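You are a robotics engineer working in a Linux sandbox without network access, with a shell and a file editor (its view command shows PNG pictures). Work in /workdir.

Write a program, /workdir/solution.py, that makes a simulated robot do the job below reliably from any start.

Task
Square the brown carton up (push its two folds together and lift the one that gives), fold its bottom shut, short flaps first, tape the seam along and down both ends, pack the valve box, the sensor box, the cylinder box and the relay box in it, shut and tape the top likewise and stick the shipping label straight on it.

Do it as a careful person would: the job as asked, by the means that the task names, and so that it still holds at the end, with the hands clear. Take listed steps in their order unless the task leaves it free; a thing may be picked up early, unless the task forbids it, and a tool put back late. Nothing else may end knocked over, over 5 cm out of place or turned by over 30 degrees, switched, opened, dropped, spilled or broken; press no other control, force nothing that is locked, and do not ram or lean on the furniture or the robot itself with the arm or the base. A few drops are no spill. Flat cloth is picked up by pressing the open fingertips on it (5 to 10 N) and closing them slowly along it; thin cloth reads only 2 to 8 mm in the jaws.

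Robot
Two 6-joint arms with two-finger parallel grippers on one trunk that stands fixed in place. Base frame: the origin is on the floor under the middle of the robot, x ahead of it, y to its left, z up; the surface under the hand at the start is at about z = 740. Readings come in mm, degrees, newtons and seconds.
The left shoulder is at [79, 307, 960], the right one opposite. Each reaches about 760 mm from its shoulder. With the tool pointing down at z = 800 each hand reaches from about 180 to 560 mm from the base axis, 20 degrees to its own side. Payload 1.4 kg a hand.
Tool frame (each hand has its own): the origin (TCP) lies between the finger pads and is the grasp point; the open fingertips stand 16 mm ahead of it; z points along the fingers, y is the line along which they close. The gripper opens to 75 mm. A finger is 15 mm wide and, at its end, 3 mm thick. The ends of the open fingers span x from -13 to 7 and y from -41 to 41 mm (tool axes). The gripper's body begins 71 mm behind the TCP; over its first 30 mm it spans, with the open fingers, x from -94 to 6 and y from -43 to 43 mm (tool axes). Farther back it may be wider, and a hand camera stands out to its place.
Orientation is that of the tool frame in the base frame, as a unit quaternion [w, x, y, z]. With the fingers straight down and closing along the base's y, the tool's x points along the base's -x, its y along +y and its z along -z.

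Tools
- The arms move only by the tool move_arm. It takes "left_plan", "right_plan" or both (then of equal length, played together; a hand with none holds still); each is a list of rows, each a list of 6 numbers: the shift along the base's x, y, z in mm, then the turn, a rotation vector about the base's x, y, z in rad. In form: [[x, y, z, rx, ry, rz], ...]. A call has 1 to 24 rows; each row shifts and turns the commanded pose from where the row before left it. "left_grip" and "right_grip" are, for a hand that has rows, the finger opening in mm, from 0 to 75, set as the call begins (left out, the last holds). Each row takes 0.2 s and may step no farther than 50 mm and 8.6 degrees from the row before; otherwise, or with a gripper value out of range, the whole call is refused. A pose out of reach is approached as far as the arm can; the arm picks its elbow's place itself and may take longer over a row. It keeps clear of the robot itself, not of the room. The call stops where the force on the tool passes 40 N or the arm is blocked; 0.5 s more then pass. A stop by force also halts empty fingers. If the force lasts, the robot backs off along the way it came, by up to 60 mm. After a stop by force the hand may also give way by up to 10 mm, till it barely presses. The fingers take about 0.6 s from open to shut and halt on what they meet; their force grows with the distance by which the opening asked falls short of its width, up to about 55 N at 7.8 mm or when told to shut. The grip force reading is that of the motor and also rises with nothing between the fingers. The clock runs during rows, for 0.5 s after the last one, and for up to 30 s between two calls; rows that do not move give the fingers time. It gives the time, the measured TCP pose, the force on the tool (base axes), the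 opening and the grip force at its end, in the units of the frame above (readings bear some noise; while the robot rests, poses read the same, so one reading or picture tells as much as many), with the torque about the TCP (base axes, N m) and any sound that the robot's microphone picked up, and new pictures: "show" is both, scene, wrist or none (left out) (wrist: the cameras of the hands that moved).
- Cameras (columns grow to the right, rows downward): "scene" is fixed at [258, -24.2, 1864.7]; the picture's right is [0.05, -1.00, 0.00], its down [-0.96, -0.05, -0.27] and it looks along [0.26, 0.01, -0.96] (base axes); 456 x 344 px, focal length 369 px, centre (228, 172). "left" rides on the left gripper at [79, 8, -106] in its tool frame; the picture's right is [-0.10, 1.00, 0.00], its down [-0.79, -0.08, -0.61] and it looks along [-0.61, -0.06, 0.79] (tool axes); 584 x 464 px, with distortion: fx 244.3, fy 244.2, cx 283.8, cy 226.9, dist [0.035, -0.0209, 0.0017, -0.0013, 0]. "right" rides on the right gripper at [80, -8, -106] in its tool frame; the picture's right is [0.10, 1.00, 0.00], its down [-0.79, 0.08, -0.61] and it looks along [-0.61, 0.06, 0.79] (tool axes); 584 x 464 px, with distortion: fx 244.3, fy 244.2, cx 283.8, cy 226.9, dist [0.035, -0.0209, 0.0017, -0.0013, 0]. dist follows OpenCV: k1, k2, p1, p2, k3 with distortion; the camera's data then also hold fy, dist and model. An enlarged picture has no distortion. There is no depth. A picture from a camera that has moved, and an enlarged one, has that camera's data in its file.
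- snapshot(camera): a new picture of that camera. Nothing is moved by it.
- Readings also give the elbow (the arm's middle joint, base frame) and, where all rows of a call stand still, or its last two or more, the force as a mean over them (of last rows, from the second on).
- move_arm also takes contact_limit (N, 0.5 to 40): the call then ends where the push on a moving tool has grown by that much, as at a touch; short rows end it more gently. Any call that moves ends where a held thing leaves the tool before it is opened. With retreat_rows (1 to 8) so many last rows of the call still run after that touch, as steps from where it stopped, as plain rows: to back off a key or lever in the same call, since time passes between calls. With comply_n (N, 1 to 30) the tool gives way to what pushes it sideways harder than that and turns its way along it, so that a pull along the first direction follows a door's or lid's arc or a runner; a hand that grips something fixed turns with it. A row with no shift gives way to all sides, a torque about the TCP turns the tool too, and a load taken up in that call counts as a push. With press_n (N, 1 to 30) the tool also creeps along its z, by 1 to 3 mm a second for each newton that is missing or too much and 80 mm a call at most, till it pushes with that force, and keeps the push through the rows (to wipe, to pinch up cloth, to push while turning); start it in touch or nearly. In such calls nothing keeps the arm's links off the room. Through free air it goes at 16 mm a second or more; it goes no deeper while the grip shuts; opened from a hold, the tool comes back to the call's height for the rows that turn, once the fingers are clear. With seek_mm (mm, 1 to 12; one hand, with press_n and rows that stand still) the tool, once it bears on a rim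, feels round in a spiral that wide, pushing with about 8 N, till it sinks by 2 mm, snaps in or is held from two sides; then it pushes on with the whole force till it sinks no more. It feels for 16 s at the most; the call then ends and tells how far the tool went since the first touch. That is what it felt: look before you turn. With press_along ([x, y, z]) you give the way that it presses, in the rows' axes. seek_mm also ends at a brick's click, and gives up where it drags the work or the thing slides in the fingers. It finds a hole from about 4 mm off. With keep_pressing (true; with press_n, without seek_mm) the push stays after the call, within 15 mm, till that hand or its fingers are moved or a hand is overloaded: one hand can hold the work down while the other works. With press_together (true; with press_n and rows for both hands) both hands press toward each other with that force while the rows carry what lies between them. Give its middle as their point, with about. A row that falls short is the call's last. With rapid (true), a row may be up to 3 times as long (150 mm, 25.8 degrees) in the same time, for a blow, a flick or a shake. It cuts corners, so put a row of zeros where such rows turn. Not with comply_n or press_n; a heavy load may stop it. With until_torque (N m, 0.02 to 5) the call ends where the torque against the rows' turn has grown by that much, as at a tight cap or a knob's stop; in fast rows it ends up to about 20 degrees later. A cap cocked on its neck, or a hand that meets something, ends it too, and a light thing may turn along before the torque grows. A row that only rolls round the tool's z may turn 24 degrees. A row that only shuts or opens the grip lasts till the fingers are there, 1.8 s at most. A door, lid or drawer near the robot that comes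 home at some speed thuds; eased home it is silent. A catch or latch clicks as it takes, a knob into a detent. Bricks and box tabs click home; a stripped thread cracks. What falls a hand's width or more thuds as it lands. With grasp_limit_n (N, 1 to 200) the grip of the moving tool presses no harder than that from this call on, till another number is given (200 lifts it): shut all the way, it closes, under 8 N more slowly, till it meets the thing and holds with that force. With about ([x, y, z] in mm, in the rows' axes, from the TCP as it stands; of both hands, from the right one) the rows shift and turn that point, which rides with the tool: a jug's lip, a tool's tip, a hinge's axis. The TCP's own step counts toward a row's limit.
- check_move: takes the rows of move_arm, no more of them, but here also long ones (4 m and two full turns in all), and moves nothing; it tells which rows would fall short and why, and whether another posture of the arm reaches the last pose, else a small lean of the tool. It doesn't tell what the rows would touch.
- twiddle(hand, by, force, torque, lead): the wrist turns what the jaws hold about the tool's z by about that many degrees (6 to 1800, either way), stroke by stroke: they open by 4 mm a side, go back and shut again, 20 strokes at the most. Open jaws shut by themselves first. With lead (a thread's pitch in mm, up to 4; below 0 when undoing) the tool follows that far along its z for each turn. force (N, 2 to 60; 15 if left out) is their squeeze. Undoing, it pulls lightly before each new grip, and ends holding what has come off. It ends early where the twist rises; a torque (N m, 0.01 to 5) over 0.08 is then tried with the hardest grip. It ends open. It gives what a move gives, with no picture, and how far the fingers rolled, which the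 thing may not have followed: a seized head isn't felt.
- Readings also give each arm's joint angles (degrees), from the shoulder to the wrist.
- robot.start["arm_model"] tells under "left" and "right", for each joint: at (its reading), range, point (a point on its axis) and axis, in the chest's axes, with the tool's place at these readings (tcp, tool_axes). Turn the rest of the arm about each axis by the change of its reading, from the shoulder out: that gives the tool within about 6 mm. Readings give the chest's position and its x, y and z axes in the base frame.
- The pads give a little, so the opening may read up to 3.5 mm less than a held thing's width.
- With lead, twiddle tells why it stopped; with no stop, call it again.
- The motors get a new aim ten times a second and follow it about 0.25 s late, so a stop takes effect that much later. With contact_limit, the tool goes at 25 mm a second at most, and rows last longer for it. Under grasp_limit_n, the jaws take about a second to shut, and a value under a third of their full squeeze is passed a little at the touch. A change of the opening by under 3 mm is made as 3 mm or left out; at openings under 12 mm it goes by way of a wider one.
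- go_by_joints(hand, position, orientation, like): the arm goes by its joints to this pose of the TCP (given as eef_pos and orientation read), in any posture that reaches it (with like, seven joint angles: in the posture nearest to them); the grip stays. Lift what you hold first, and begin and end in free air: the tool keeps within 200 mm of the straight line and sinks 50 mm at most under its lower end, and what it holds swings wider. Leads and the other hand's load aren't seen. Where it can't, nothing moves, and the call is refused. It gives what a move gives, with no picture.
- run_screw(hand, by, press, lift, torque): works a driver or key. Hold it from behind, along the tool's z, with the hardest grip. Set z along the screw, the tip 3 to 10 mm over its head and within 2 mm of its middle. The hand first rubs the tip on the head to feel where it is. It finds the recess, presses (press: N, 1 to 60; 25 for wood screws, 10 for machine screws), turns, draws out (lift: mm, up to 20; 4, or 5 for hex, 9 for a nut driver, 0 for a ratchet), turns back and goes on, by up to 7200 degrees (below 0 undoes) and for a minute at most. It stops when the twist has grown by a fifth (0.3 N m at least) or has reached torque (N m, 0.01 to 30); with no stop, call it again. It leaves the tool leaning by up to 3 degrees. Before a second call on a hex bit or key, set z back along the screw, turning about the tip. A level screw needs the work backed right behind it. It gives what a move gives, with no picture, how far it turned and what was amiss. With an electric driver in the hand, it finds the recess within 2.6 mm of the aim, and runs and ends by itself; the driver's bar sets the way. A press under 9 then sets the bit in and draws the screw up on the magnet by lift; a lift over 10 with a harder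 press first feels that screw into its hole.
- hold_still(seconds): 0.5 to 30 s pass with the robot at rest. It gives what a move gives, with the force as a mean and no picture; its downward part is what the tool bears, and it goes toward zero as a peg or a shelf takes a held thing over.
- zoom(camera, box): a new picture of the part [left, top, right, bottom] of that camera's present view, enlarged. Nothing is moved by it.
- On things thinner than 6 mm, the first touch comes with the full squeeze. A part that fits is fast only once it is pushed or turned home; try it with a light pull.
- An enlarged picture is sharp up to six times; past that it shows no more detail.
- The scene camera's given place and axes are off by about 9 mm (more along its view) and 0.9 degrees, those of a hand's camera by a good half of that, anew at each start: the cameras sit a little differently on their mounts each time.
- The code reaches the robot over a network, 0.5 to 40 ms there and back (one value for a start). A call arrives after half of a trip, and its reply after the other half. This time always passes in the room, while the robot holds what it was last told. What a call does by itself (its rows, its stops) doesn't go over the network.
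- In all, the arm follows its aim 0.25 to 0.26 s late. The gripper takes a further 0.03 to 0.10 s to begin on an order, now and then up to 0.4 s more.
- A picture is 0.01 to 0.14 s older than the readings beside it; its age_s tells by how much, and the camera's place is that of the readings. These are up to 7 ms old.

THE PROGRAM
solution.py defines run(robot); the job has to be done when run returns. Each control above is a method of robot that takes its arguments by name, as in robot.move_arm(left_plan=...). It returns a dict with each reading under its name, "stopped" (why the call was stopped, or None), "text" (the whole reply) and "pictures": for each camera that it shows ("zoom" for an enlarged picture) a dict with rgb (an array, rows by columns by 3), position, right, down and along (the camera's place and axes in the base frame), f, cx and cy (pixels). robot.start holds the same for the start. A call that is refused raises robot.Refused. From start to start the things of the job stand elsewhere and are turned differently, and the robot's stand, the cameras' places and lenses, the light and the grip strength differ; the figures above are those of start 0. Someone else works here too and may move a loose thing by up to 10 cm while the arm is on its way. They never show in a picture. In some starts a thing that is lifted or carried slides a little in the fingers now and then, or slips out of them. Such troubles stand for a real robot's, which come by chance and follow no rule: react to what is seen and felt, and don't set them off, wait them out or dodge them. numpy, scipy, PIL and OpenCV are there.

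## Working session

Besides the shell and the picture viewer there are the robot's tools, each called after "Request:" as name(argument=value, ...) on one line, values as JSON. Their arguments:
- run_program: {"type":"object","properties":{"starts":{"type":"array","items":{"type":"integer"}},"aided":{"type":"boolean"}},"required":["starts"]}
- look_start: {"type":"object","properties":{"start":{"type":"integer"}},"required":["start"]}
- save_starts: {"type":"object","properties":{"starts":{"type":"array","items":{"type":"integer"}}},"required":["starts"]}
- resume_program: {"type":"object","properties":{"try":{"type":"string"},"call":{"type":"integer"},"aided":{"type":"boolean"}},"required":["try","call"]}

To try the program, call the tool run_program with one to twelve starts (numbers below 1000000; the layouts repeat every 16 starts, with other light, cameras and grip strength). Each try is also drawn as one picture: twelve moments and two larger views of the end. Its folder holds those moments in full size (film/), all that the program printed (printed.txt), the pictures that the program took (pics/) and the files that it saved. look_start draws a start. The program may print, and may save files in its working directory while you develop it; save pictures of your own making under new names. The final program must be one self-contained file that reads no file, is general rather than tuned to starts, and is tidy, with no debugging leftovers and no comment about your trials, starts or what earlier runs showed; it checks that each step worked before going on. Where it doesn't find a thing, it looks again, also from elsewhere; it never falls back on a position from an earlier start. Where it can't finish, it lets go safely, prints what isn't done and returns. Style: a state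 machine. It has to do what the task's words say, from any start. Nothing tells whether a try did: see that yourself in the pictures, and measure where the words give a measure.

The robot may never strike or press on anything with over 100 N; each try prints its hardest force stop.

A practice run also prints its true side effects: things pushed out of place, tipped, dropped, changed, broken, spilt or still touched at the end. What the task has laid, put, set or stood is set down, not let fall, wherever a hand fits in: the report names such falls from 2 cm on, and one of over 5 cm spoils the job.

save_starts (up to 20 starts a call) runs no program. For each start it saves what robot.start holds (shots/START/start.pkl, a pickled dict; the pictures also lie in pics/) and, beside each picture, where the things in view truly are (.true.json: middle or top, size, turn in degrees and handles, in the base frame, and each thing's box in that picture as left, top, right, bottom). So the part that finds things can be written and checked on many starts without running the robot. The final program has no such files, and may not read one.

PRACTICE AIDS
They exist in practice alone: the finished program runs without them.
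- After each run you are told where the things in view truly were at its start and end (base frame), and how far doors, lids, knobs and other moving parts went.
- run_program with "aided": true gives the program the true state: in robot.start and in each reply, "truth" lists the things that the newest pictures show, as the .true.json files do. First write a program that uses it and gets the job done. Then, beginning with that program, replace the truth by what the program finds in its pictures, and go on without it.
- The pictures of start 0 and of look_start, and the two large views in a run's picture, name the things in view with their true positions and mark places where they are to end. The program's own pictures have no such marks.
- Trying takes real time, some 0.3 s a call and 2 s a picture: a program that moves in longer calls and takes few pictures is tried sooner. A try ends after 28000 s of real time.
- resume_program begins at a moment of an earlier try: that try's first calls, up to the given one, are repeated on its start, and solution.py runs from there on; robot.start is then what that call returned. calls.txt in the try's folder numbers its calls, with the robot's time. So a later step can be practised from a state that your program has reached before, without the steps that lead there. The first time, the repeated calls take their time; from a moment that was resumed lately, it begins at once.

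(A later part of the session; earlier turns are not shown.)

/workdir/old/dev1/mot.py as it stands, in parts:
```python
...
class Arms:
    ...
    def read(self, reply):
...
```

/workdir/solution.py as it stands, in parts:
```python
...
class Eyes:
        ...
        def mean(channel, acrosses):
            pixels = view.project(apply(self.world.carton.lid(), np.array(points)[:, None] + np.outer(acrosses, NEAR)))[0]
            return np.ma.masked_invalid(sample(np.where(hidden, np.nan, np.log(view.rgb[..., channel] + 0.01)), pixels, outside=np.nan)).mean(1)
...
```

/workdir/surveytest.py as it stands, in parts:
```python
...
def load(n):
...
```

Request:
run_program(starts=[94,95,96,97,98,99,100,101,102,103,104,105])

```text
start 94: the program ran to its end; ended at 789 s after 558 calls; force stops 0; side effects: none; picture: runs/116_start94/film.png
truly, at the start (base frame, mm): brown carton middle [470.0, -205.0, 742.0], turned -90.0 degrees; valve box middle [669.0, 112.0, 758.0], turned 172.0 degrees; brown carton inside top [425.0, -205.0, 818.0], turned -90.0 degrees; sensor box middle [483.0, 261.0, 754.0], turned 2.0 degrees; cylinder box middle [391.0, 44.0, 756.0], turned -81.0 degrees; relay box middle [518.0, 183.0, 757.0], turned -68.0 degrees; shipping label middle [615.0, 10.0, 815.0], turned -90.0 degrees; brown carton left bottom flap middle [385.0, -170.0, 748.0], turned to 0.0 degrees (shut 90.0, open 0.0); brown carton front bottom flap middle [381.0, -205.0, 742.0], turned to 0.0 degrees (shut 90.0, open 0.0); brown carton left wall middle [470.0, -170.0, 748.0], turned to 2.0 degrees (shut 90.0, open 0.0); brown carton back bottom flap middle [381.0, -355.0, 751.0], turned to 0.0 degrees (shut 90.0, open 0.0); brown carton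 back wall middle [470.0, -355.0, 751.0], turned to 178.0 degrees (shut 90.0, open 0.0); brown carton left top flap middle [555.0, -170.0, 748.0], turned to 0.0 degrees (shut 90.0, open 0.0); brown carton front top flap middle [559.0, -205.0, 742.0], turned to 0.0 degrees (shut 90.0, open 0.0); brown carton back top flap middle [559.0, -355.0, 751.0], turned to 0.0 degrees (shut 90.0, open 0.0); label feeder middle [646.0, 10.0, 777.0], turned -90.0 degrees
truly, at the end (base frame, mm): brown carton middle [508.0, -99.0, 792.0], turned -48.0 degrees; shipping label middle [424.0, -180.0, 845.0], turned -136.0 degrees
truly, parts that move: brown carton left bottom flap turns from 90 (shut) to 0 (open) degrees: 0 at the start, 0 to 172 on the way, 89.7 at the end; brown carton front bottom flap turns from 90 (shut) to 0 (open) degrees: 0 at the start, -1.9 to 90.5 on the way, 90 at the end; brown carton left wall turns from 90 (shut) to 0 (open) degrees: 2 at the start, 2 to 135 on the way, 87.4 at the end; brown carton back bottom flap turns from 90 (shut) to 0 (open) degrees: 0 at the start, -10.2 to 90.8 on the way, 90 at the end; brown carton back wall turns from 90 (shut) to 0 (open) degrees: 178 at the start, 45 to 178 on the way, 92.6 at the end; brown carton left top flap turns from 90 (shut) to 0 (open) degrees: 0 at the start, 0 to 172 on the way, 98.5 at the end; brown carton front top flap turns from 90 (shut) to 0 (open) degrees: 0 at the start, -1.5 to 90.5 on the way, 90.5 at the end; brown carton back top flap turns from 90 (shut) to 0 (open) degrees: 0 at the start, -0.5 to 90.7 on the way, 90.5 at the end
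pack: the grip missed the valve box
all done

start 95: the program ran to its end; ended at 913 s after 618 calls; force stops 0; side effects: none; picture: runs/116_start95/film.png
truly, at the start (base frame, mm): brown carton middle [446.0, -217.0, 742.0], turned -82.0 degrees; valve box middle [375.0, 65.0, 758.0], turned 145.0 degrees; brown carton inside top [402.0, -224.0, 818.0], turned -82.0 degrees; sensor box middle [361.0, 217.0, 754.0], turned 71.0 degrees; cylinder box middle [480.0, 123.0, 756.0], turned -97.0 degrees; relay box middle [654.0, 272.0, 757.0], turned -132.0 degrees; shipping label middle [605.0, 66.0, 815.0], turned -87.0 degrees; brown carton left bottom flap middle [357.0, -195.0, 748.0], turned to 0.0 degrees (shut 90.0, open 0.0); brown carton left wall middle [441.0, -182.0, 748.0], turned to 2.0 degrees (shut 90.0, open 0.0); brown carton front bottom flap middle [359.0, -230.0, 742.0], turned to 0.0 degrees (shut 90.0, open 0.0); brown carton left top flap middle [525.0, -170.0, 748.0], turned to 0.0 degrees (shut 90.0, open 0.0); brown carton front top flap middle [534.0, -204.0, 742.0], turned to 0.0 degrees (shut 90.0, open 0.0); brown carton back bottom flap middle [381.0, -378.0, 751.0], turned to 0.0 degrees (shut 90.0, open 0.0); brown carton back wall middle [468.0, -365.0, 751.0], turned to 178.0 degrees (shut 90.0, open 0.0); brown carton back top flap middle [556.0, -352.0, 751.0], turned to 0.0 degrees (shut 90.0, open 0.0); label feeder middle [636.0, 68.0, 777.0], turned -87.0 degrees
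truly, at the end (base frame, mm): brown carton middle [509.0, -108.0, 792.0], turned -49.0 degrees; shipping label middle [426.0, -186.0, 845.0], turned -139.0 degrees; red tape gun middle [519.0, -594.0, 769.0], turned 23.0 degrees
truly, parts that move: brown carton left bottom flap turns from 90 (shut) to 0 (open) degrees: 0 at the start, 0 to 172 on the way, 89.7 at the end; brown carton left wall turns from 90 (shut) to 0 (open) degrees: 2 at the start, 2 to 135 on the way, 87.4 at the end; brown carton front bottom flap turns from 90 (shut) to 0 (open) degrees: 0 at the start, -1.8 to 90.5 on the way, 90 at the end; brown carton left top flap turns from 90 (shut) to 0 (open) degrees: 0 at the start, 0 to 172 on the way, 98.9 at the end; brown carton front top flap turns from 90 (shut) to 0 (open) degrees: 0 at the start, -0.9 to 90.5 on the way, 90.5 at the end; brown carton back bottom flap turns from 90 (shut) to 0 (open) degrees: 0 at the start, -10.2 to 90.8 on the way, 90 at the end; brown carton back wall turns from 90 (shut) to 0 (open) degrees: 178 at the start, 45 to 178 on the way, 92.6 at the end; brown carton back top flap turns from 90 (shut) to 0 (open) degrees: 0 at the start, -0.6 to 90.6 on the way, 90.4 at the end
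pack: the arm was stopped (stopped in row 3 (right hand): the held thing left the tool; the commanded pose is now the measured one)
pack: the arm was stopped (stopped in row 6 (right hand): the held thing left the tool; the commanded pose is now the measured one)
all done

start 96: the program ran to its end; ended at 808 s after 563 calls; force stops 0; side effects: none; picture: runs/116_start96/film.png
truly, at the start (base frame, mm): brown carton middle [520.0, -255.0, 742.0], turned -90.0 degrees; valve box middle [570.0, -93.0, 758.0], turned -175.0 degrees; brown carton inside top [475.0, -255.0, 818.0], turned -90.0 degrees; sensor box middle [627.0, 161.0, 754.0], turned 123.0 degrees; cylinder box middle [505.0, 33.0, 756.0], turned 67.0 degrees; relay box middle [389.0, 53.0, 757.0], turned -84.0 degrees; shipping label middle [665.0, -40.0, 815.0], turned -90.0 degrees; brown carton left bottom flap middle [435.0, -220.0, 748.0], turned to 0.0 degrees (shut 90.0, open 0.0); brown carton front bottom flap middle [431.0, -255.0, 742.0], turned to 0.0 degrees (shut 90.0, open 0.0); brown carton back bottom flap middle [431.0, -405.0, 751.0], turned to 0.0 degrees (shut 90.0, open 0.0); brown carton left wall middle [520.0, -220.0, 748.0], turned to 2.0 degrees (shut 90.0, open 0.0); brown carton back wall middle [520.0, -405.0, 751.0], turned to 178.0 degrees (shut 90.0, open 0.0); brown carton left top flap middle [605.0, -220.0, 748.0], turned to 0.0 degrees (shut 90.0, open 0.0); brown carton front top flap middle [609.0, -255.0, 742.0], turned to 0.0 degrees (shut 90.0, open 0.0); brown carton back top flap middle [609.0, -405.0, 751.0], turned to 0.0 degrees (shut 90.0, open 0.0)
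truly, at the end (base frame, mm): brown carton middle [501.0, -108.0, 792.0], turned -50.0 degrees; shipping label middle [415.0, -181.0, 845.0], turned -142.0 degrees
truly, parts that move: brown carton left bottom flap turns from 90 (shut) to 0 (open) degrees: 0 at the start, 0 to 172 on the way, 89.7 at the end; brown carton front bottom flap turns from 90 (shut) to 0 (open) degrees: 0 at the start, -1.7 to 90.5 on the way, 90 at the end; brown carton back bottom flap turns from 90 (shut) to 0 (open) degrees: 0 at the start, -11.1 to 90.7 on the way, 90 at the end; brown carton left wall turns from 90 (shut) to 0 (open) degrees: 2 at the start, 2 to 135 on the way, 87.4 at the end; brown carton back wall turns from 90 (shut) to 0 (open) degrees: 178 at the start, 45 to 178 on the way, 92.6 at the end; brown carton left top flap turns from 90 (shut) to 0 (open) degrees: 0 at the start, 0 to 172 on the way, 99.4 at the end; brown carton front top flap turns from 90 (shut) to 0 (open) degrees: 0 at the start, -0.4 to 90.6 on the way, 90.5 at the end; brown carton back top flap turns from 90 (shut) to 0 (open) degrees: 0 at the start, -1 to 90.6 on the way, 90.5 at the end
all done

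start 97: the program ran to its end; ended at 936 s after 675 calls; force stops 0; side effects: none; picture: runs/116_start97/film.png
truly, at the start (base frame, mm): brown carton middle [520.0, -205.0, 742.0], turned -90.0 degrees; valve box middle [457.0, 202.0, 758.0], turned -145.0 degrees; brown carton inside top [475.0, -205.0, 818.0], turned -90.0 degrees; sensor box middle [409.0, 15.0, 754.0], turned -85.0 degrees; cylinder box middle [610.0, 170.0, 756.0], turned 90.0 degrees; relay box middle [574.0, -47.0, 757.0], turned 66.0 degrees; shipping label middle [665.0, 10.0, 815.0], turned -90.0 degrees; brown carton front bottom flap middle [431.0, -205.0, 742.0], turned to 0.0 degrees (shut 90.0, open 0.0); brown carton left bottom flap middle [435.0, -170.0, 748.0], turned to 0.0 degrees (shut 90.0, open 0.0); brown carton back bottom flap middle [431.0, -355.0, 751.0], turned to 0.0 degrees (shut 90.0, open 0.0); brown carton left wall middle [520.0, -170.0, 748.0], turned to 2.0 degrees (shut 90.0, open 0.0); brown carton back wall middle [520.0, -355.0, 751.0], turned to 178.0 degrees (shut 90.0, open 0.0); brown carton left top flap middle [605.0, -170.0, 748.0], turned to 0.0 degrees (shut 90.0, open 0.0); brown carton front top flap middle [609.0, -205.0, 742.0], turned to 0.0 degrees (shut 90.0, open 0.0); brown carton back top flap middle [609.0, -355.0, 751.0], turned to 0.0 degrees (shut 90.0, open 0.0); label feeder middle [696.0, 10.0, 777.0], turned -90.0 degrees
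truly, at the end (base frame, mm): brown carton middle [512.0, -105.0, 792.0], turned -49.0 degrees; shipping label middle [433.0, -180.0, 845.0], turned -139.0 degrees
truly, parts that move: brown carton front bottom flap turns from 90 (shut) to 0 (open) degrees: 0 at the start, -1.6 to 90.6 on the way, 90 at the end; brown carton left bottom flap turns from 90 (shut) to 0 (open) degrees: 0 at the start, 0 to 172 on the way, 89.7 at the end; brown carton back bottom flap turns from 90 (shut) to 0 (open) degrees: 0 at the start, -10.5 to 90.9 on the way, 90 at the end; brown carton left wall turns from 90 (shut) to 0 (open) degrees: 2 at the start, 2 to 135 on the way, 87.4 at the end; brown carton back wall turns from 90 (shut) to 0 (open) degrees: 178 at the start, 45 to 178 on the way, 92.6 at the end; brown carton left top flap turns from 90 (shut) to 0 (open) degrees: 0 at the start, 0 to 172 on the way, 98.6 at the end; brown carton front top flap turns from 90 (shut) to 0 (open) degrees: 0 at the start, -1.4 to 90.5 on the way, 90.5 at the end; brown carton back top flap turns from 90 (shut) to 0 (open) degrees: 0 at the start, -0.8 to 90.6 on the way, 90.4 at the end
slide: the grip missed the sensor box
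tape: the tape gun has slid in the fingers
tape: the arm was stopped (stopped in row 1 (right hand): the held thing left the tool; the commanded pose is now the measured one)
fetch_gun: the arm was stopped (stopped in row 4 (right hand): the held thing left the tool; the commanded pose is now the measured one)
all done

start 98: the program ran to its end; ended at 754 s after 534 calls; force stops 0; side effects: none; picture: runs/116_start98/film.png
truly, at the start (base frame, mm): brown carton middle [520.0, -205.0, 742.0], turned -90.0 degrees; valve box middle [633.0, 165.0, 758.0], turned -150.0 degrees; brown carton inside top [475.0, -205.0, 818.0], turned -90.0 degrees; sensor box middle [423.0, 197.0, 754.0], turned -33.0 degrees; cylinder box middle [495.0, 81.0, 756.0], turned 106.0 degrees; relay box middle [550.0, 277.0, 757.0], turned 53.0 degrees; shipping label middle [665.0, 10.0, 815.0], turned -90.0 degrees; brown carton left bottom flap middle [435.0, -170.0, 748.0], turned to 0.0 degrees (shut 90.0, open 0.0); brown carton front bottom flap middle [431.0, -205.0, 742.0], turned to 0.0 degrees (shut 90.0, open 0.0); brown carton left wall middle [520.0, -170.0, 748.0], turned to 2.0 degrees (shut 90.0, open 0.0); brown carton back bottom flap middle [431.0, -355.0, 751.0], turned to 0.0 degrees (shut 90.0, open 0.0); brown carton back wall middle [520.0, -355.0, 751.0], turned to 178.0 degrees (shut 90.0, open 0.0); brown carton left top flap middle [605.0, -170.0, 748.0], turned to 0.0 degrees (shut 90.0, open 0.0); brown carton front top flap middle [609.0, -205.0, 742.0], turned to 0.0 degrees (shut 90.0, open 0.0); brown carton back top flap middle [609.0, -355.0, 751.0], turned to 0.0 degrees (shut 90.0, open 0.0); label feeder middle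 [696.0, 10.0, 777.0], turned -90.0 degrees
truly, at the end (base frame, mm): brown carton middle [507.0, -103.0, 792.0], turned -47.0 degrees; shipping label middle [429.0, -181.0, 845.0], turned -138.0 degrees
truly, parts that move: brown carton left bottom flap turns from 90 (shut) to 0 (open) degrees: 0 at the start, 0 to 172 on the way, 89.7 at the end; brown carton front bottom flap turns from 90 (shut) to 0 (open) degrees: 0 at the start, -1.9 to 90.6 on the way, 90 at the end; brown carton left wall turns from 90 (shut) to 0 (open) degrees: 2 at the start, 2 to 135 on the way, 87.4 at the end; brown carton back bottom flap turns from 90 (shut) to 0 (open) degrees: 0 at the start, -11 to 90.9 on the way, 90 at the end; brown carton back wall turns from 90 (shut) to 0 (open) degrees: 178 at the start, 45 to 178 on the way, 92.6 at the end; brown carton left top flap turns from 90 (shut) to 0 (open) degrees: 0 at the start, 0 to 172 on the way, 99.2 at the end; brown carton front top flap turns from 90 (shut) to 0 (open) degrees: 0 at the start, -0.8 to 90.6 on the way, 90.5 at the end; brown carton back top flap turns from 90 (shut) to 0 (open) degrees: 0 at the start, -0.8 to 90.6 on the way, 90.4 at the end
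all done

start 99: the program ran to its end; ended at 823 s after 549 calls; force stops 0; side effects: none; picture: runs/116_start99/film.png
truly, at the start (base frame, mm): brown carton middle [312.0, -94.0, 742.0], turned -59.0 degrees; valve box middle [440.0, 136.0, 758.0], turned -11.0 degrees; brown carton inside top [274.0, -116.0, 818.0], turned -59.0 degrees; sensor box middle [572.0, 311.0, 754.0], turned 60.0 degrees; cylinder box middle [297.0, 167.0, 756.0], turned 171.0 degrees; relay box middle [479.0, 249.0, 757.0], turned 60.0 degrees; shipping label middle [566.0, 118.0, 815.0], turned -93.0 degrees; brown carton left wall middle [294.0, -63.0, 748.0], turned to 2.0 degrees (shut 90.0, open 0.0); brown carton left bottom flap middle [221.0, -106.0, 748.0], turned to 0.0 degrees (shut 90.0, open 0.0); brown carton left top flap middle [367.0, -20.0, 748.0], turned to 0.0 degrees (shut 90.0, open 0.0); brown carton front bottom flap middle [236.0, -139.0, 742.0], turned to 0.0 degrees (shut 90.0, open 0.0); brown carton front top flap middle [389.0, -48.0, 742.0], turned to 0.0 degrees (shut 90.0, open 0.0); brown carton back wall middle [388.0, -223.0, 751.0], turned to 178.0 degrees (shut 90.0, open 0.0); brown carton back bottom flap middle [312.0, -268.0, 751.0], turned to 0.0 degrees (shut 90.0, open 0.0); brown carton back top flap middle [465.0, -177.0, 751.0], turned to 0.0 degrees (shut 90.0, open 0.0); label feeder middle [597.0, 117.0, 777.0], turned -93.0 degrees
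truly, at the end (base frame, mm): brown carton middle [504.0, -102.0, 792.0], turned -52.0 degrees; shipping label middle [416.0, -174.0, 845.0], turned -141.0 degrees; red tape gun middle [421.0, -491.0, 769.0], turned 25.0 degrees
truly, parts that move: brown carton left wall turns from 90 (shut) to 0 (open) degrees: 2 at the start, 2 to 135 on the way, 87.4 at the end; brown carton left bottom flap turns from 90 (shut) to 0 (open) degrees: 0 at the start, 0 to 172 on the way, 89.7 at the end; brown carton left top flap turns from 90 (shut) to 0 (open) degrees: 0 at the start, 0 to 172 on the way, 98.6 at the end; brown carton front bottom flap turns from 90 (shut) to 0 (open) degrees: 0 at the start, -0.4 to 90.5 on the way, 90 at the end; brown carton front top flap turns from 90 (shut) to 0 (open) degrees: 0 at the start, -1.3 to 90.5 on the way, 90.5 at the end; brown carton back wall turns from 90 (shut) to 0 (open) degrees: 178 at the start, 45 to 178 on the way, 92.6 at the end; brown carton back bottom flap turns from 90 (shut) to 0 (open) degrees: 0 at the start, -9.6 to 90.7 on the way, 90 at the end; brown carton back top flap turns from 90 (shut) to 0 (open) degrees: 0 at the start, -0.4 to 90.6 on the way, 90.4 at the end
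all done

start 100: the program ran to its end; ended at 873 s after 617 calls; force stops 0; side effects: none; picture: runs/116_start100/film.png
truly, at the start (base frame, mm): brown carton middle [497.0, -312.0, 742.0], turned -100.0 degrees; valve box middle [637.0, 125.0, 758.0], turned -9.0 degrees; sensor box middle [434.0, -104.0, 754.0], turned 175.0 degrees; cylinder box middle [419.0, 43.0, 756.0], turned 44.0 degrees; relay box middle [402.0, 166.0, 757.0], turned -60.0 degrees; shipping label middle [535.0, -37.0, 815.0], turned -102.0 degrees; brown carton left bottom flap middle [419.0, -263.0, 748.0], turned to 0.0 degrees (shut 90.0, open 0.0); brown carton front bottom flap middle [409.0, -297.0, 742.0], turned to 0.0 degrees (shut 90.0, open 0.0); brown carton left wall middle [503.0, -278.0, 748.0], turned to 2.0 degrees (shut 90.0, open 0.0); brown carton back bottom flap middle [383.0, -444.0, 751.0], turned to 0.0 degrees (shut 90.0, open 0.0); brown carton left top flap middle [586.0, -293.0, 748.0], turned to 0.0 degrees (shut 90.0, open 0.0); label feeder middle [565.0, -43.0, 777.0], turned -102.0 degrees; brown carton back wall middle [470.0, -460.0, 751.0], turned to 178.0 degrees (shut 90.0, open 0.0); brown carton front top flap middle [584.0, -328.0, 742.0], turned to 0.0 degrees (shut 90.0, open 0.0); brown carton back top flap middle [557.0, -476.0, 751.0], turned to 0.0 degrees (shut 90.0, open 0.0); red scrap tray middle [570.0, 650.0, 752.0], turned -90.0 degrees
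truly, at the end (base frame, mm): brown carton middle [488.0, -125.0, 792.0], turned -53.0 degrees; valve box middle [385.0, -202.0, 765.0], turned 127.0 degrees; shipping label middle [398.0, -194.0, 845.0], turned -143.0 degrees
truly, parts that move: brown carton left bottom flap turns from 90 (shut) to 0 (open) degrees: 0 at the start, 0 to 172 on the way, 89.7 at the end; brown carton front bottom flap turns from 90 (shut) to 0 (open) degrees: 0 at the start, 0 to 90.6 on the way, 90 at the end; brown carton left wall turns from 90 (shut) to 0 (open) degrees: 2 at the start, 2 to 135 on the way, 87.4 at the end; brown carton back bottom flap turns from 90 (shut) to 0 (open) degrees: 0 at the start, -10.9 to 90.7 on the way, 90 at the end; brown carton left top flap turns from 90 (shut) to 0 (open) degrees: 0 at the start, 0 to 172 on the way, 99.5 at the end; brown carton back wall turns from 90 (shut) to 0 (open) degrees: 178 at the start, 45 to 178 on the way, 92.6 at the end; brown carton front top flap turns from 90 (shut) to 0 (open) degrees: 0 at the start, -1 to 90.6 on the way, 90.5 at the end; brown carton back top flap turns from 90 (shut) to 0 (open) degrees: 0 at the start, 0 to 90.6 on the way, 90.4 at the end
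pack: the arm was stopped (stopped in row 3 (right hand): the held thing left the tool; the commanded pose is now the measured one)
all done

start 101: the program ran to its end; ended at 792 s after 547 calls; force stops 0; side effects: none; picture: runs/116_start101/film.png
truly, at the start (base frame, mm): brown carton middle [420.0, -105.0, 742.0], turned -90.0 degrees; valve box middle [462.0, 112.0, 758.0], turned 30.0 degrees; brown carton inside top [375.0, -105.0, 818.0], turned -90.0 degrees; sensor box middle [295.0, 196.0, 754.0], turned 174.0 degrees; cylinder box middle [303.0, 260.0, 756.0], turned 0.0 degrees; relay box middle [389.0, 335.0, 757.0], turned -121.0 degrees; shipping label middle [565.0, 110.0, 815.0], turned -90.0 degrees; brown carton left bottom flap middle [335.0, -70.0, 748.0], turned to 0.0 degrees (shut 90.0, open 0.0); brown carton front bottom flap middle [331.0, -105.0, 742.0], turned to 0.0 degrees (shut 90.0, open 0.0); brown carton left wall middle [420.0, -70.0, 748.0], turned to 2.0 degrees (shut 90.0, open 0.0); brown carton back bottom flap middle [331.0, -255.0, 751.0], turned to 0.0 degrees (shut 90.0, open 0.0); brown carton back wall middle [420.0, -255.0, 751.0], turned to 178.0 degrees (shut 90.0, open 0.0); brown carton left top flap middle [505.0, -70.0, 748.0], turned to 0.0 degrees (shut 90.0, open 0.0); brown carton front top flap middle [509.0, -105.0, 742.0], turned to 0.0 degrees (shut 90.0, open 0.0); label feeder middle [596.0, 110.0, 777.0], turned -90.0 degrees; brown carton back top flap middle [509.0, -255.0, 751.0], turned to 0.0 degrees (shut 90.0, open 0.0)
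truly, at the end (base frame, mm): brown carton middle [501.0, -97.0, 792.0], turned -49.0 degrees; shipping label middle [415.0, -177.0, 845.0], turned -139.0 degrees
truly, parts that move: brown carton left bottom flap turns from 90 (shut) to 0 (open) degrees: 0 at the start, 0 to 172 on the way, 89.7 at the end; brown carton front bottom flap turns from 90 (shut) to 0 (open) degrees: 0 at the start, -1 to 90.5 on the way, 90 at the end; brown carton left wall turns from 90 (shut) to 0 (open) degrees: 2 at the start, 2 to 135 on the way, 87.4 at the end; brown carton back bottom flap turns from 90 (shut) to 0 (open) degrees: 0 at the start, -7.1 to 90.8 on the way, 90 at the end; brown carton back wall turns from 90 (shut) to 0 (open) degrees: 178 at the start, 45 to 178 on the way, 92.6 at the end; brown carton left top flap turns from 90 (shut) to 0 (open) degrees: 0 at the start, 0 to 172 on the way, 98.4 at the end; brown carton front top flap turns from 90 (shut) to 0 (open) degrees: 0 at the start, -1.1 to 90.5 on the way, 90.5 at the end; brown carton back top flap turns from 90 (shut) to 0 (open) degrees: 0 at the start, -0.4 to 90.6 on the way, 90.4 at the end
all done

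start 102: the program ran to its end; ended at 1035 s after 728 calls; force stops 0; side effects: none; picture: runs/116_start102/film.png
truly, at the start (base frame, mm): brown carton middle [420.0, -305.0, 742.0], turned -90.0 degrees; valve box middle [594.0, 38.0, 758.0], turned -134.0 degrees; brown carton inside top [375.0, -305.0, 818.0], turned -90.0 degrees; sensor box middle [478.0, -114.0, 754.0], turned 33.0 degrees; cylinder box middle [332.0, 37.0, 756.0], turned -138.0 degrees; relay box middle [344.0, -75.0, 757.0], turned -103.0 degrees; shipping label middle [565.0, -90.0, 815.0], turned -90.0 degrees; brown carton back bottom flap middle [331.0, -455.0, 751.0], turned to 0.0 degrees (shut 90.0, open 0.0); brown carton front bottom flap middle [331.0, -305.0, 742.0], turned to 0.0 degrees (shut 90.0, open 0.0); brown carton left bottom flap middle [335.0, -270.0, 748.0], turned to 0.0 degrees (shut 90.0, open 0.0); brown carton back wall middle [420.0, -455.0, 751.0], turned to 178.0 degrees (shut 90.0, open 0.0); brown carton left wall middle [420.0, -270.0, 748.0], turned to 2.0 degrees (shut 90.0, open 0.0); brown carton back top flap middle [509.0, -455.0, 751.0], turned to 0.0 degrees (shut 90.0, open 0.0); brown carton front top flap middle [509.0, -305.0, 742.0], turned to 0.0 degrees (shut 90.0, open 0.0); brown carton left top flap middle [505.0, -270.0, 748.0], turned to 0.0 degrees (shut 90.0, open 0.0); red scrap tray middle [470.0, 650.0, 752.0], turned -90.0 degrees
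truly, at the end (base frame, mm): brown carton middle [491.0, -142.0, 792.0], turned -54.0 degrees; shipping label middle [399.0, -210.0, 845.0], turned -144.0 degrees
truly, parts that move: brown carton back bottom flap turns from 90 (shut) to 0 (open) degrees: 0 at the start, -10.8 to 90.5 on the way, 90 at the end; brown carton front bottom flap turns from 90 (shut) to 0 (open) degrees: 0 at the start, -3 to 90.5 on the way, 90 at the end; brown carton left bottom flap turns from 90 (shut) to 0 (open) degrees: 0 at the start, 0 to 172 on the way, 89.7 at the end; brown carton back wall turns from 90 (shut) to 0 (open) degrees: 178 at the start, 45 to 178 on the way, 92.6 at the end; brown carton left wall turns from 90 (shut) to 0 (open) degrees: 2 at the start, 2 to 135 on the way, 87.4 at the end; brown carton back top flap turns from 90 (shut) to 0 (open) degrees: 0 at the start, -0.1 to 90.5 on the way, 90.4 at the end; brown carton front top flap turns from 90 (shut) to 0 (open) degrees: 0 at the start, -0.6 to 90.5 on the way, 90.5 at the end; brown carton left top flap turns from 90 (shut) to 0 (open) degrees: 0 at the start, 0 to 172 on the way, 98.4 at the end
slide: the arm was stopped (stopped in row 8 (left hand): the held thing left the tool; the commanded pose is now the measured one)
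tape: the arm was stopped (stopped in row 24 (right hand): the held thing left the tool; the commanded pose is now the measured one)
tape: the tape gun has slid in the fingers
all done

start 103: the program ran to its end; ended at 841 s after 575 calls; force stops 0; side effects: none; picture: runs/116_start103/film.png
truly, at the start (base frame, mm): brown carton middle [547.0, -290.0, 742.0], turned -105.0 degrees; valve box middle [527.0, 158.0, 758.0], turned -95.0 degrees; brown carton inside top [504.0, -278.0, 818.0], turned -105.0 degrees; sensor box middle [637.0, -102.0, 754.0], turned 167.0 degrees; cylinder box middle [498.0, 29.0, 756.0], turned 55.0 degrees; relay box middle [664.0, 148.0, 757.0], turned 91.0 degrees; shipping label middle [740.0, -58.0, 815.0], turned -75.0 degrees; brown carton left bottom flap middle [474.0, -234.0, 748.0], turned to 0.0 degrees (shut 90.0, open 0.0); brown carton front bottom flap middle [461.0, -266.0, 742.0], turned to 0.0 degrees (shut 90.0, open 0.0); brown carton back bottom flap middle [421.0, -411.0, 751.0], turned to 0.0 degrees (shut 90.0, open 0.0); brown carton left wall middle [556.0, -256.0, 748.0], turned to 2.0 degrees (shut 90.0, open 0.0); brown carton back wall middle [507.0, -434.0, 751.0], turned to 178.0 degrees (shut 90.0, open 0.0); brown carton left top flap middle [638.0, -279.0, 748.0], turned to 0.0 degrees (shut 90.0, open 0.0); brown carton front top flap middle [632.0, -314.0, 742.0], turned to 0.0 degrees (shut 90.0, open 0.0); brown carton back top flap middle [592.0, -458.0, 751.0], turned to 0.0 degrees (shut 90.0, open 0.0)
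truly, at the end (base frame, mm): shipping label middle [443.0, -177.0, 845.0], turned -138.0 degrees
truly, parts that move: brown carton left bottom flap turns from 90 (shut) to 0 (open) degrees: 0 at the start, 0 to 172 on the way, 89.7 at the end; brown carton front bottom flap turns from 90 (shut) to 0 (open) degrees: 0 at the start, -1.4 to 90.6 on the way, 90 at the end; brown carton back bottom flap turns from 90 (shut) to 0 (open) degrees: 0 at the start, -10.5 to 91 on the way, 90 at the end; brown carton left wall turns from 90 (shut) to 0 (open) degrees: 2 at the start, 2 to 135 on the way, 87.4 at the end; brown carton back wall turns from 90 (shut) to 0 (open) degrees: 178 at the start, 45 to 178 on the way, 92.6 at the end; brown carton left top flap turns from 90 (shut) to 0 (open) degrees: 0 at the start, 0 to 172 on the way, 99.5 at the end; brown carton front top flap turns from 90 (shut) to 0 (open) degrees: 0 at the start, -0.8 to 90.6 on the way, 90.5 at the end; brown carton back top flap turns from 90 (shut) to 0 (open) degrees: 0 at the start, -0.4 to 90.6 on the way, 90.4 at the end
all done

start 104: the program ran to its end; ended at 845 s after 576 calls; force stops 0; side effects: none; picture: runs/116_start104/film.png
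truly, at the start (base frame, mm): brown carton middle [520.0, -205.0, 742.0], turned -90.0 degrees; valve box middle [675.0, 183.0, 758.0], turned -8.0 degrees; brown carton inside top [475.0, -205.0, 818.0], turned -90.0 degrees; sensor box middle [573.0, -12.0, 754.0], turned -66.0 degrees; cylinder box middle [459.0, 126.0, 756.0], turned 84.0 degrees; relay box middle [384.0, -9.0, 757.0], turned -151.0 degrees; shipping label middle [665.0, 10.0, 815.0], turned -90.0 degrees; brown carton left bottom flap middle [435.0, -170.0, 748.0], turned to 0.0 degrees (shut 90.0, open 0.0); brown carton front bottom flap middle [431.0, -205.0, 742.0], turned to 0.0 degrees (shut 90.0, open 0.0); brown carton back bottom flap middle [431.0, -355.0, 751.0], turned to 0.0 degrees (shut 90.0, open 0.0); brown carton left wall middle [520.0, -170.0, 748.0], turned to 2.0 degrees (shut 90.0, open 0.0); brown carton back wall middle [520.0, -355.0, 751.0], turned to 178.0 degrees (shut 90.0, open 0.0); brown carton left top flap middle [605.0, -170.0, 748.0], turned to 0.0 degrees (shut 90.0, open 0.0); brown carton front top flap middle [609.0, -205.0, 742.0], turned to 0.0 degrees (shut 90.0, open 0.0); brown carton back top flap middle [609.0, -355.0, 751.0], turned to 0.0 degrees (shut 90.0, open 0.0)
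truly, at the end (base frame, mm): brown carton middle [501.0, -107.0, 792.0], turned -49.0 degrees; shipping label middle [419.0, -181.0, 845.0], turned -139.0 degrees
truly, parts that move: brown carton left bottom flap turns from 90 (shut) to 0 (open) degrees: 0 at the start, 0 to 172 on the way, 89.7 at the end; brown carton front bottom flap turns from 90 (shut) to 0 (open) degrees: 0 at the start, -1.7 to 90.5 on the way, 90 at the end; brown carton back bottom flap turns from 90 (shut) to 0 (open) degrees: 0 at the start, -10.7 to 90.8 on the way, 90 at the end; brown carton left wall turns from 90 (shut) to 0 (open) degrees: 2 at the start, 2 to 135 on the way, 87.4 at the end; brown carton back wall turns from 90 (shut) to 0 (open) degrees: 178 at the start, 45 to 178 on the way, 92.6 at the end; brown carton left top flap turns from 90 (shut) to 0 (open) degrees: 0 at the start, 0 to 172 on the way, 98.5 at the end; brown carton front top flap turns from 90 (shut) to 0 (open) degrees: 0 at the start, 0 to 90.5 on the way, 90.5 at the end; brown carton back top flap turns from 90 (shut) to 0 (open) degrees: 0 at the start, -1 to 90.6 on the way, 90.4 at the end
all done

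start 105: the program ran to its end; ended at 769 s after 545 calls; force stops 0; side effects: none; picture: runs/116_start105/film.png
truly, at the start (base frame, mm): brown carton middle [477.0, -153.0, 742.0], turned -82.0 degrees; valve box middle [434.0, 100.0, 758.0], turned -24.0 degrees; brown carton inside top [433.0, -159.0, 818.0], turned -82.0 degrees; sensor box middle [338.0, -15.0, 754.0], turned 172.0 degrees; cylinder box middle [312.0, 83.0, 756.0], turned 41.0 degrees; relay box middle [551.0, 118.0, 757.0], turned -96.0 degrees; shipping label middle [624.0, 10.0, 815.0], turned -102.0 degrees; brown carton left bottom flap middle [388.0, -130.0, 748.0], turned to 0.0 degrees (shut 90.0, open 0.0); brown carton front bottom flap middle [389.0, -165.0, 742.0], turned to 0.0 degrees (shut 90.0, open 0.0); brown carton left wall middle [472.0, -118.0, 748.0], turned to 2.0 degrees (shut 90.0, open 0.0); brown carton back bottom flap middle [410.0, -314.0, 751.0], turned to 0.0 degrees (shut 90.0, open 0.0); brown carton back wall middle [498.0, -302.0, 751.0], turned to 178.0 degrees (shut 90.0, open 0.0); brown carton left top flap middle [556.0, -107.0, 748.0], turned to 0.0 degrees (shut 90.0, open 0.0); brown carton front top flap middle [565.0, -141.0, 742.0], turned to 0.0 degrees (shut 90.0, open 0.0); brown carton back top flap middle [586.0, -289.0, 751.0], turned to 0.0 degrees (shut 90.0, open 0.0); label feeder middle [655.0, 3.0, 777.0], turned -102.0 degrees
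truly, at the end (base frame, mm): brown carton middle [502.0, -106.0, 792.0], turned -49.0 degrees; shipping label middle [420.0, -183.0, 845.0], turned -139.0 degrees; red tape gun middle [477.0, -594.0, 769.0], turned 24.0 degrees; red scrap tray middle [470.0, 750.0, 752.0], turned -90.0 degrees
truly, parts that move: brown carton left bottom flap turns from 90 (shut) to 0 (open) degrees: 0 at the start, 0 to 172 on the way, 89.7 at the end; brown carton front bottom flap turns from 90 (shut) to 0 (open) degrees: 0 at the start, -1.8 to 90.5 on the way, 90 at the end; brown carton left wall turns from 90 (shut) to 0 (open) degrees: 2 at the start, 2 to 135 on the way, 87.4 at the end; brown carton back bottom flap turns from 90 (shut) to 0 (open) degrees: 0 at the start, -10 to 90.7 on the way, 90 at the end; brown carton back wall turns from 90 (shut) to 0 (open) degrees: 178 at the start, 45 to 178 on the way, 92.6 at the end; brown carton left top flap turns from 90 (shut) to 0 (open) degrees: 0 at the start, 0 to 172 on the way, 98.5 at the end; brown carton front top flap turns from 90 (shut) to 0 (open) degrees: 0 at the start, -0.8 to 90.5 on the way, 90.5 at the end; brown carton back top flap turns from 90 (shut) to 0 (open) degrees: 0 at the start, -0.8 to 90.6 on the way, 90.4 at the end
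all done
```

```bash
cd /workdir && cmp solution.py cand_116.py && cmp solution.py runs/116_start105/solution.py && echo same && cat > proof.py <<'E'
"""per try: last bottom check (scene, both ends), inside before shutting, top check ends, final scene"""
import glob,os,json,numpy as np
from PIL import Image,ImageDraw
def num(f): return int(os.path.basename(f).split('_')[0])
def kind(f): return os.path.basename(f)[:-4].split('_')[1]
def around(f,p,mm):
    c=json.load(open(f[:-4]+'.json')); w=np.array(p)-c['position']; d=w@c['along']
    u,v,h=c['cx']+c['f']*(w@c['right'])/d,c['cy']+c['f']*(w@c['down'])/d,c['f']*mm/d
    return Image.open(f).convert('RGB').crop((int(u-1.25*h),int(v-h),int(u+1.25*h),int(v+h)))
def taped(f):
    a=np.array(around(f,(440,-185,880),70)).astype(float)+1
    return np.percentile(a[...,0],3)>0.55*np.median(a[...,0]) and np.median(a[...,0]/a[...,2])>1.4
rows=[]
for s in range(94,106):
    P=sorted(glob.glob(f'runs/116_start{s}/pics/*.png'),key=num); K=[kind(f) for f in P]
    ch=[i for i in range(len(P)-3) if K[i:i+4]==['scene','zoom','left','right'] and num(P[i])>150 and taped(P[i])]
    top=ch[-1]; bot=[i for i in ch if num(P[top])-num(P[i])>200][-1]
    mid=lambda f: Image.open(f).convert('RGB').crop((150,140,450,380))
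    def green(f):
        a=np.array(around(f,(440,-225,780),85)).astype(float)+1
        return min((a[...,1]>1.3*a[...,0]).mean(),((a[...,2]>1.5*a[...,0])).mean())
    inside=max((f for f in P[bot:top] if kind(f) in('zoom','scene')),key=green)
    last=[f for f in P if kind(f)=='scene'][-1]
    rows.append([(f'{s} bottom',around(P[bot],(440,-185,900),150)),('end',mid(P[bot+2])),('end',mid(P[bot+3])),('inside',around(inside,(440,-225,800),130)),('top end',mid(P[top+2])),('top end',mid(P[top+3])),('final',around(last,(440,-175,845),150))])
W,H=250,200
for name,part in (('a',rows[:6]),('b',rows[6:])):
    o=Image.new('RGB',(7*W,6*H))
    for r,row in enumerate(part):
        for c,(t,im) in enumerate(row):
            im=im.resize((W,H),Image.LANCZOS); ImageDraw.Draw(im).text((3,3),t,fill=(0,0,255)); o.paste(im,(c*W,r*H))
    o.save(f'v/{name}.png')
E
./py proof.py
```

```text
sameTraceback (most recent call last):
  File "/workdir/proof.py", line 17, in <module>
    top=ch[-1]; bot=[i for i in ch if num(P[top])-num(P[i])>200][-1]
                    ~~~~~~~~~~~~~~~~~~~~~~~~~~~~~~~~~~~~~~~~~~~~^^^^
IndexError: list index out of range
```

View /workdir/v/a.png

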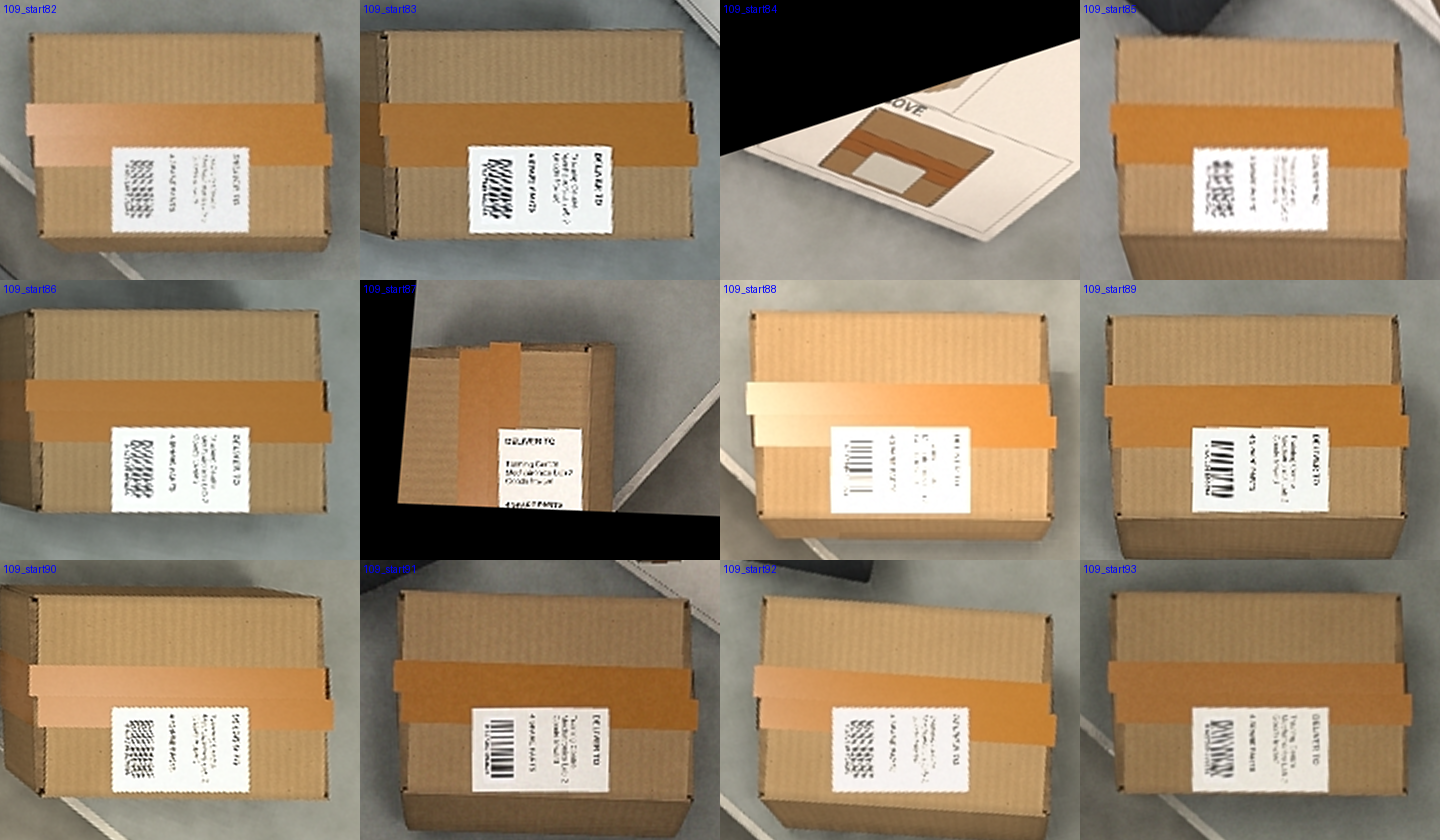

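View /workdir/v/b.png

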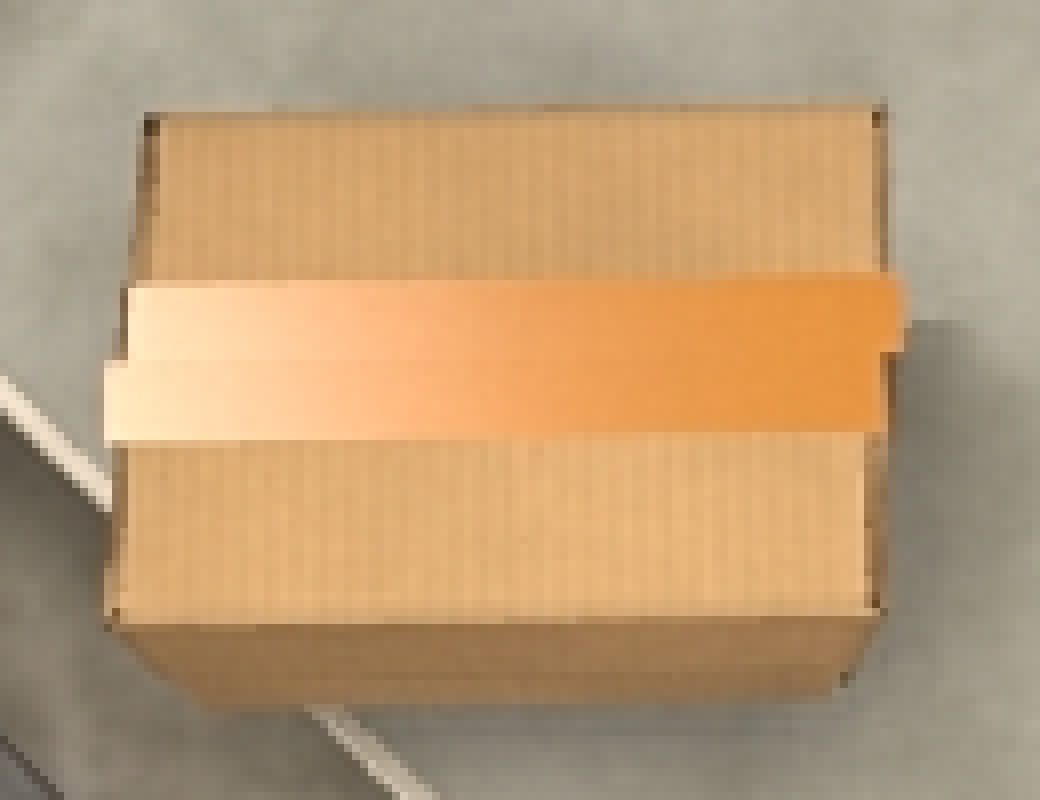

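```bash
cd /workdir && rm -f v/a.png v/b.png && ./py - <<'E'
s=open('proof.py').read()
s=s.replace("and num(P[i])>150 and taped(P[i])]","and num(P[i])>150]")
s=s.replace("top=ch[-1]; bot=[i for i in ch if num(P[top])-num(P[i])>200][-1]",
 "top=ch[-1]; bot=[i for i in ch if K[i+4:i+13]==['zoom','left','right']*3][0]; print(s,[num(P[i]) for i in ch],num(P[bot]))")
open('proof.py','w').write(s)
E
./py proof.py; ls -la v/a.png v/b.png
```

```text
94 [228, 565] 228
95 [239, 628] 239
96 [254, 569] 254
97 [312, 683] 312
98 [227, 543] 227
99 [252, 555] 252
100 [259, 408, 612] 259
101 [241, 553] 241
102 [264, 649, 720] 264
103 [240, 567] 240
104 [256, 585] 256
105 [251, 551] 251
-rw-r--r-- 1 agent agent 2669568 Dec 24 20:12 v/a.png
-rw-r--r-- 1 agent agent 2717331 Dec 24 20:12 v/b.png
```

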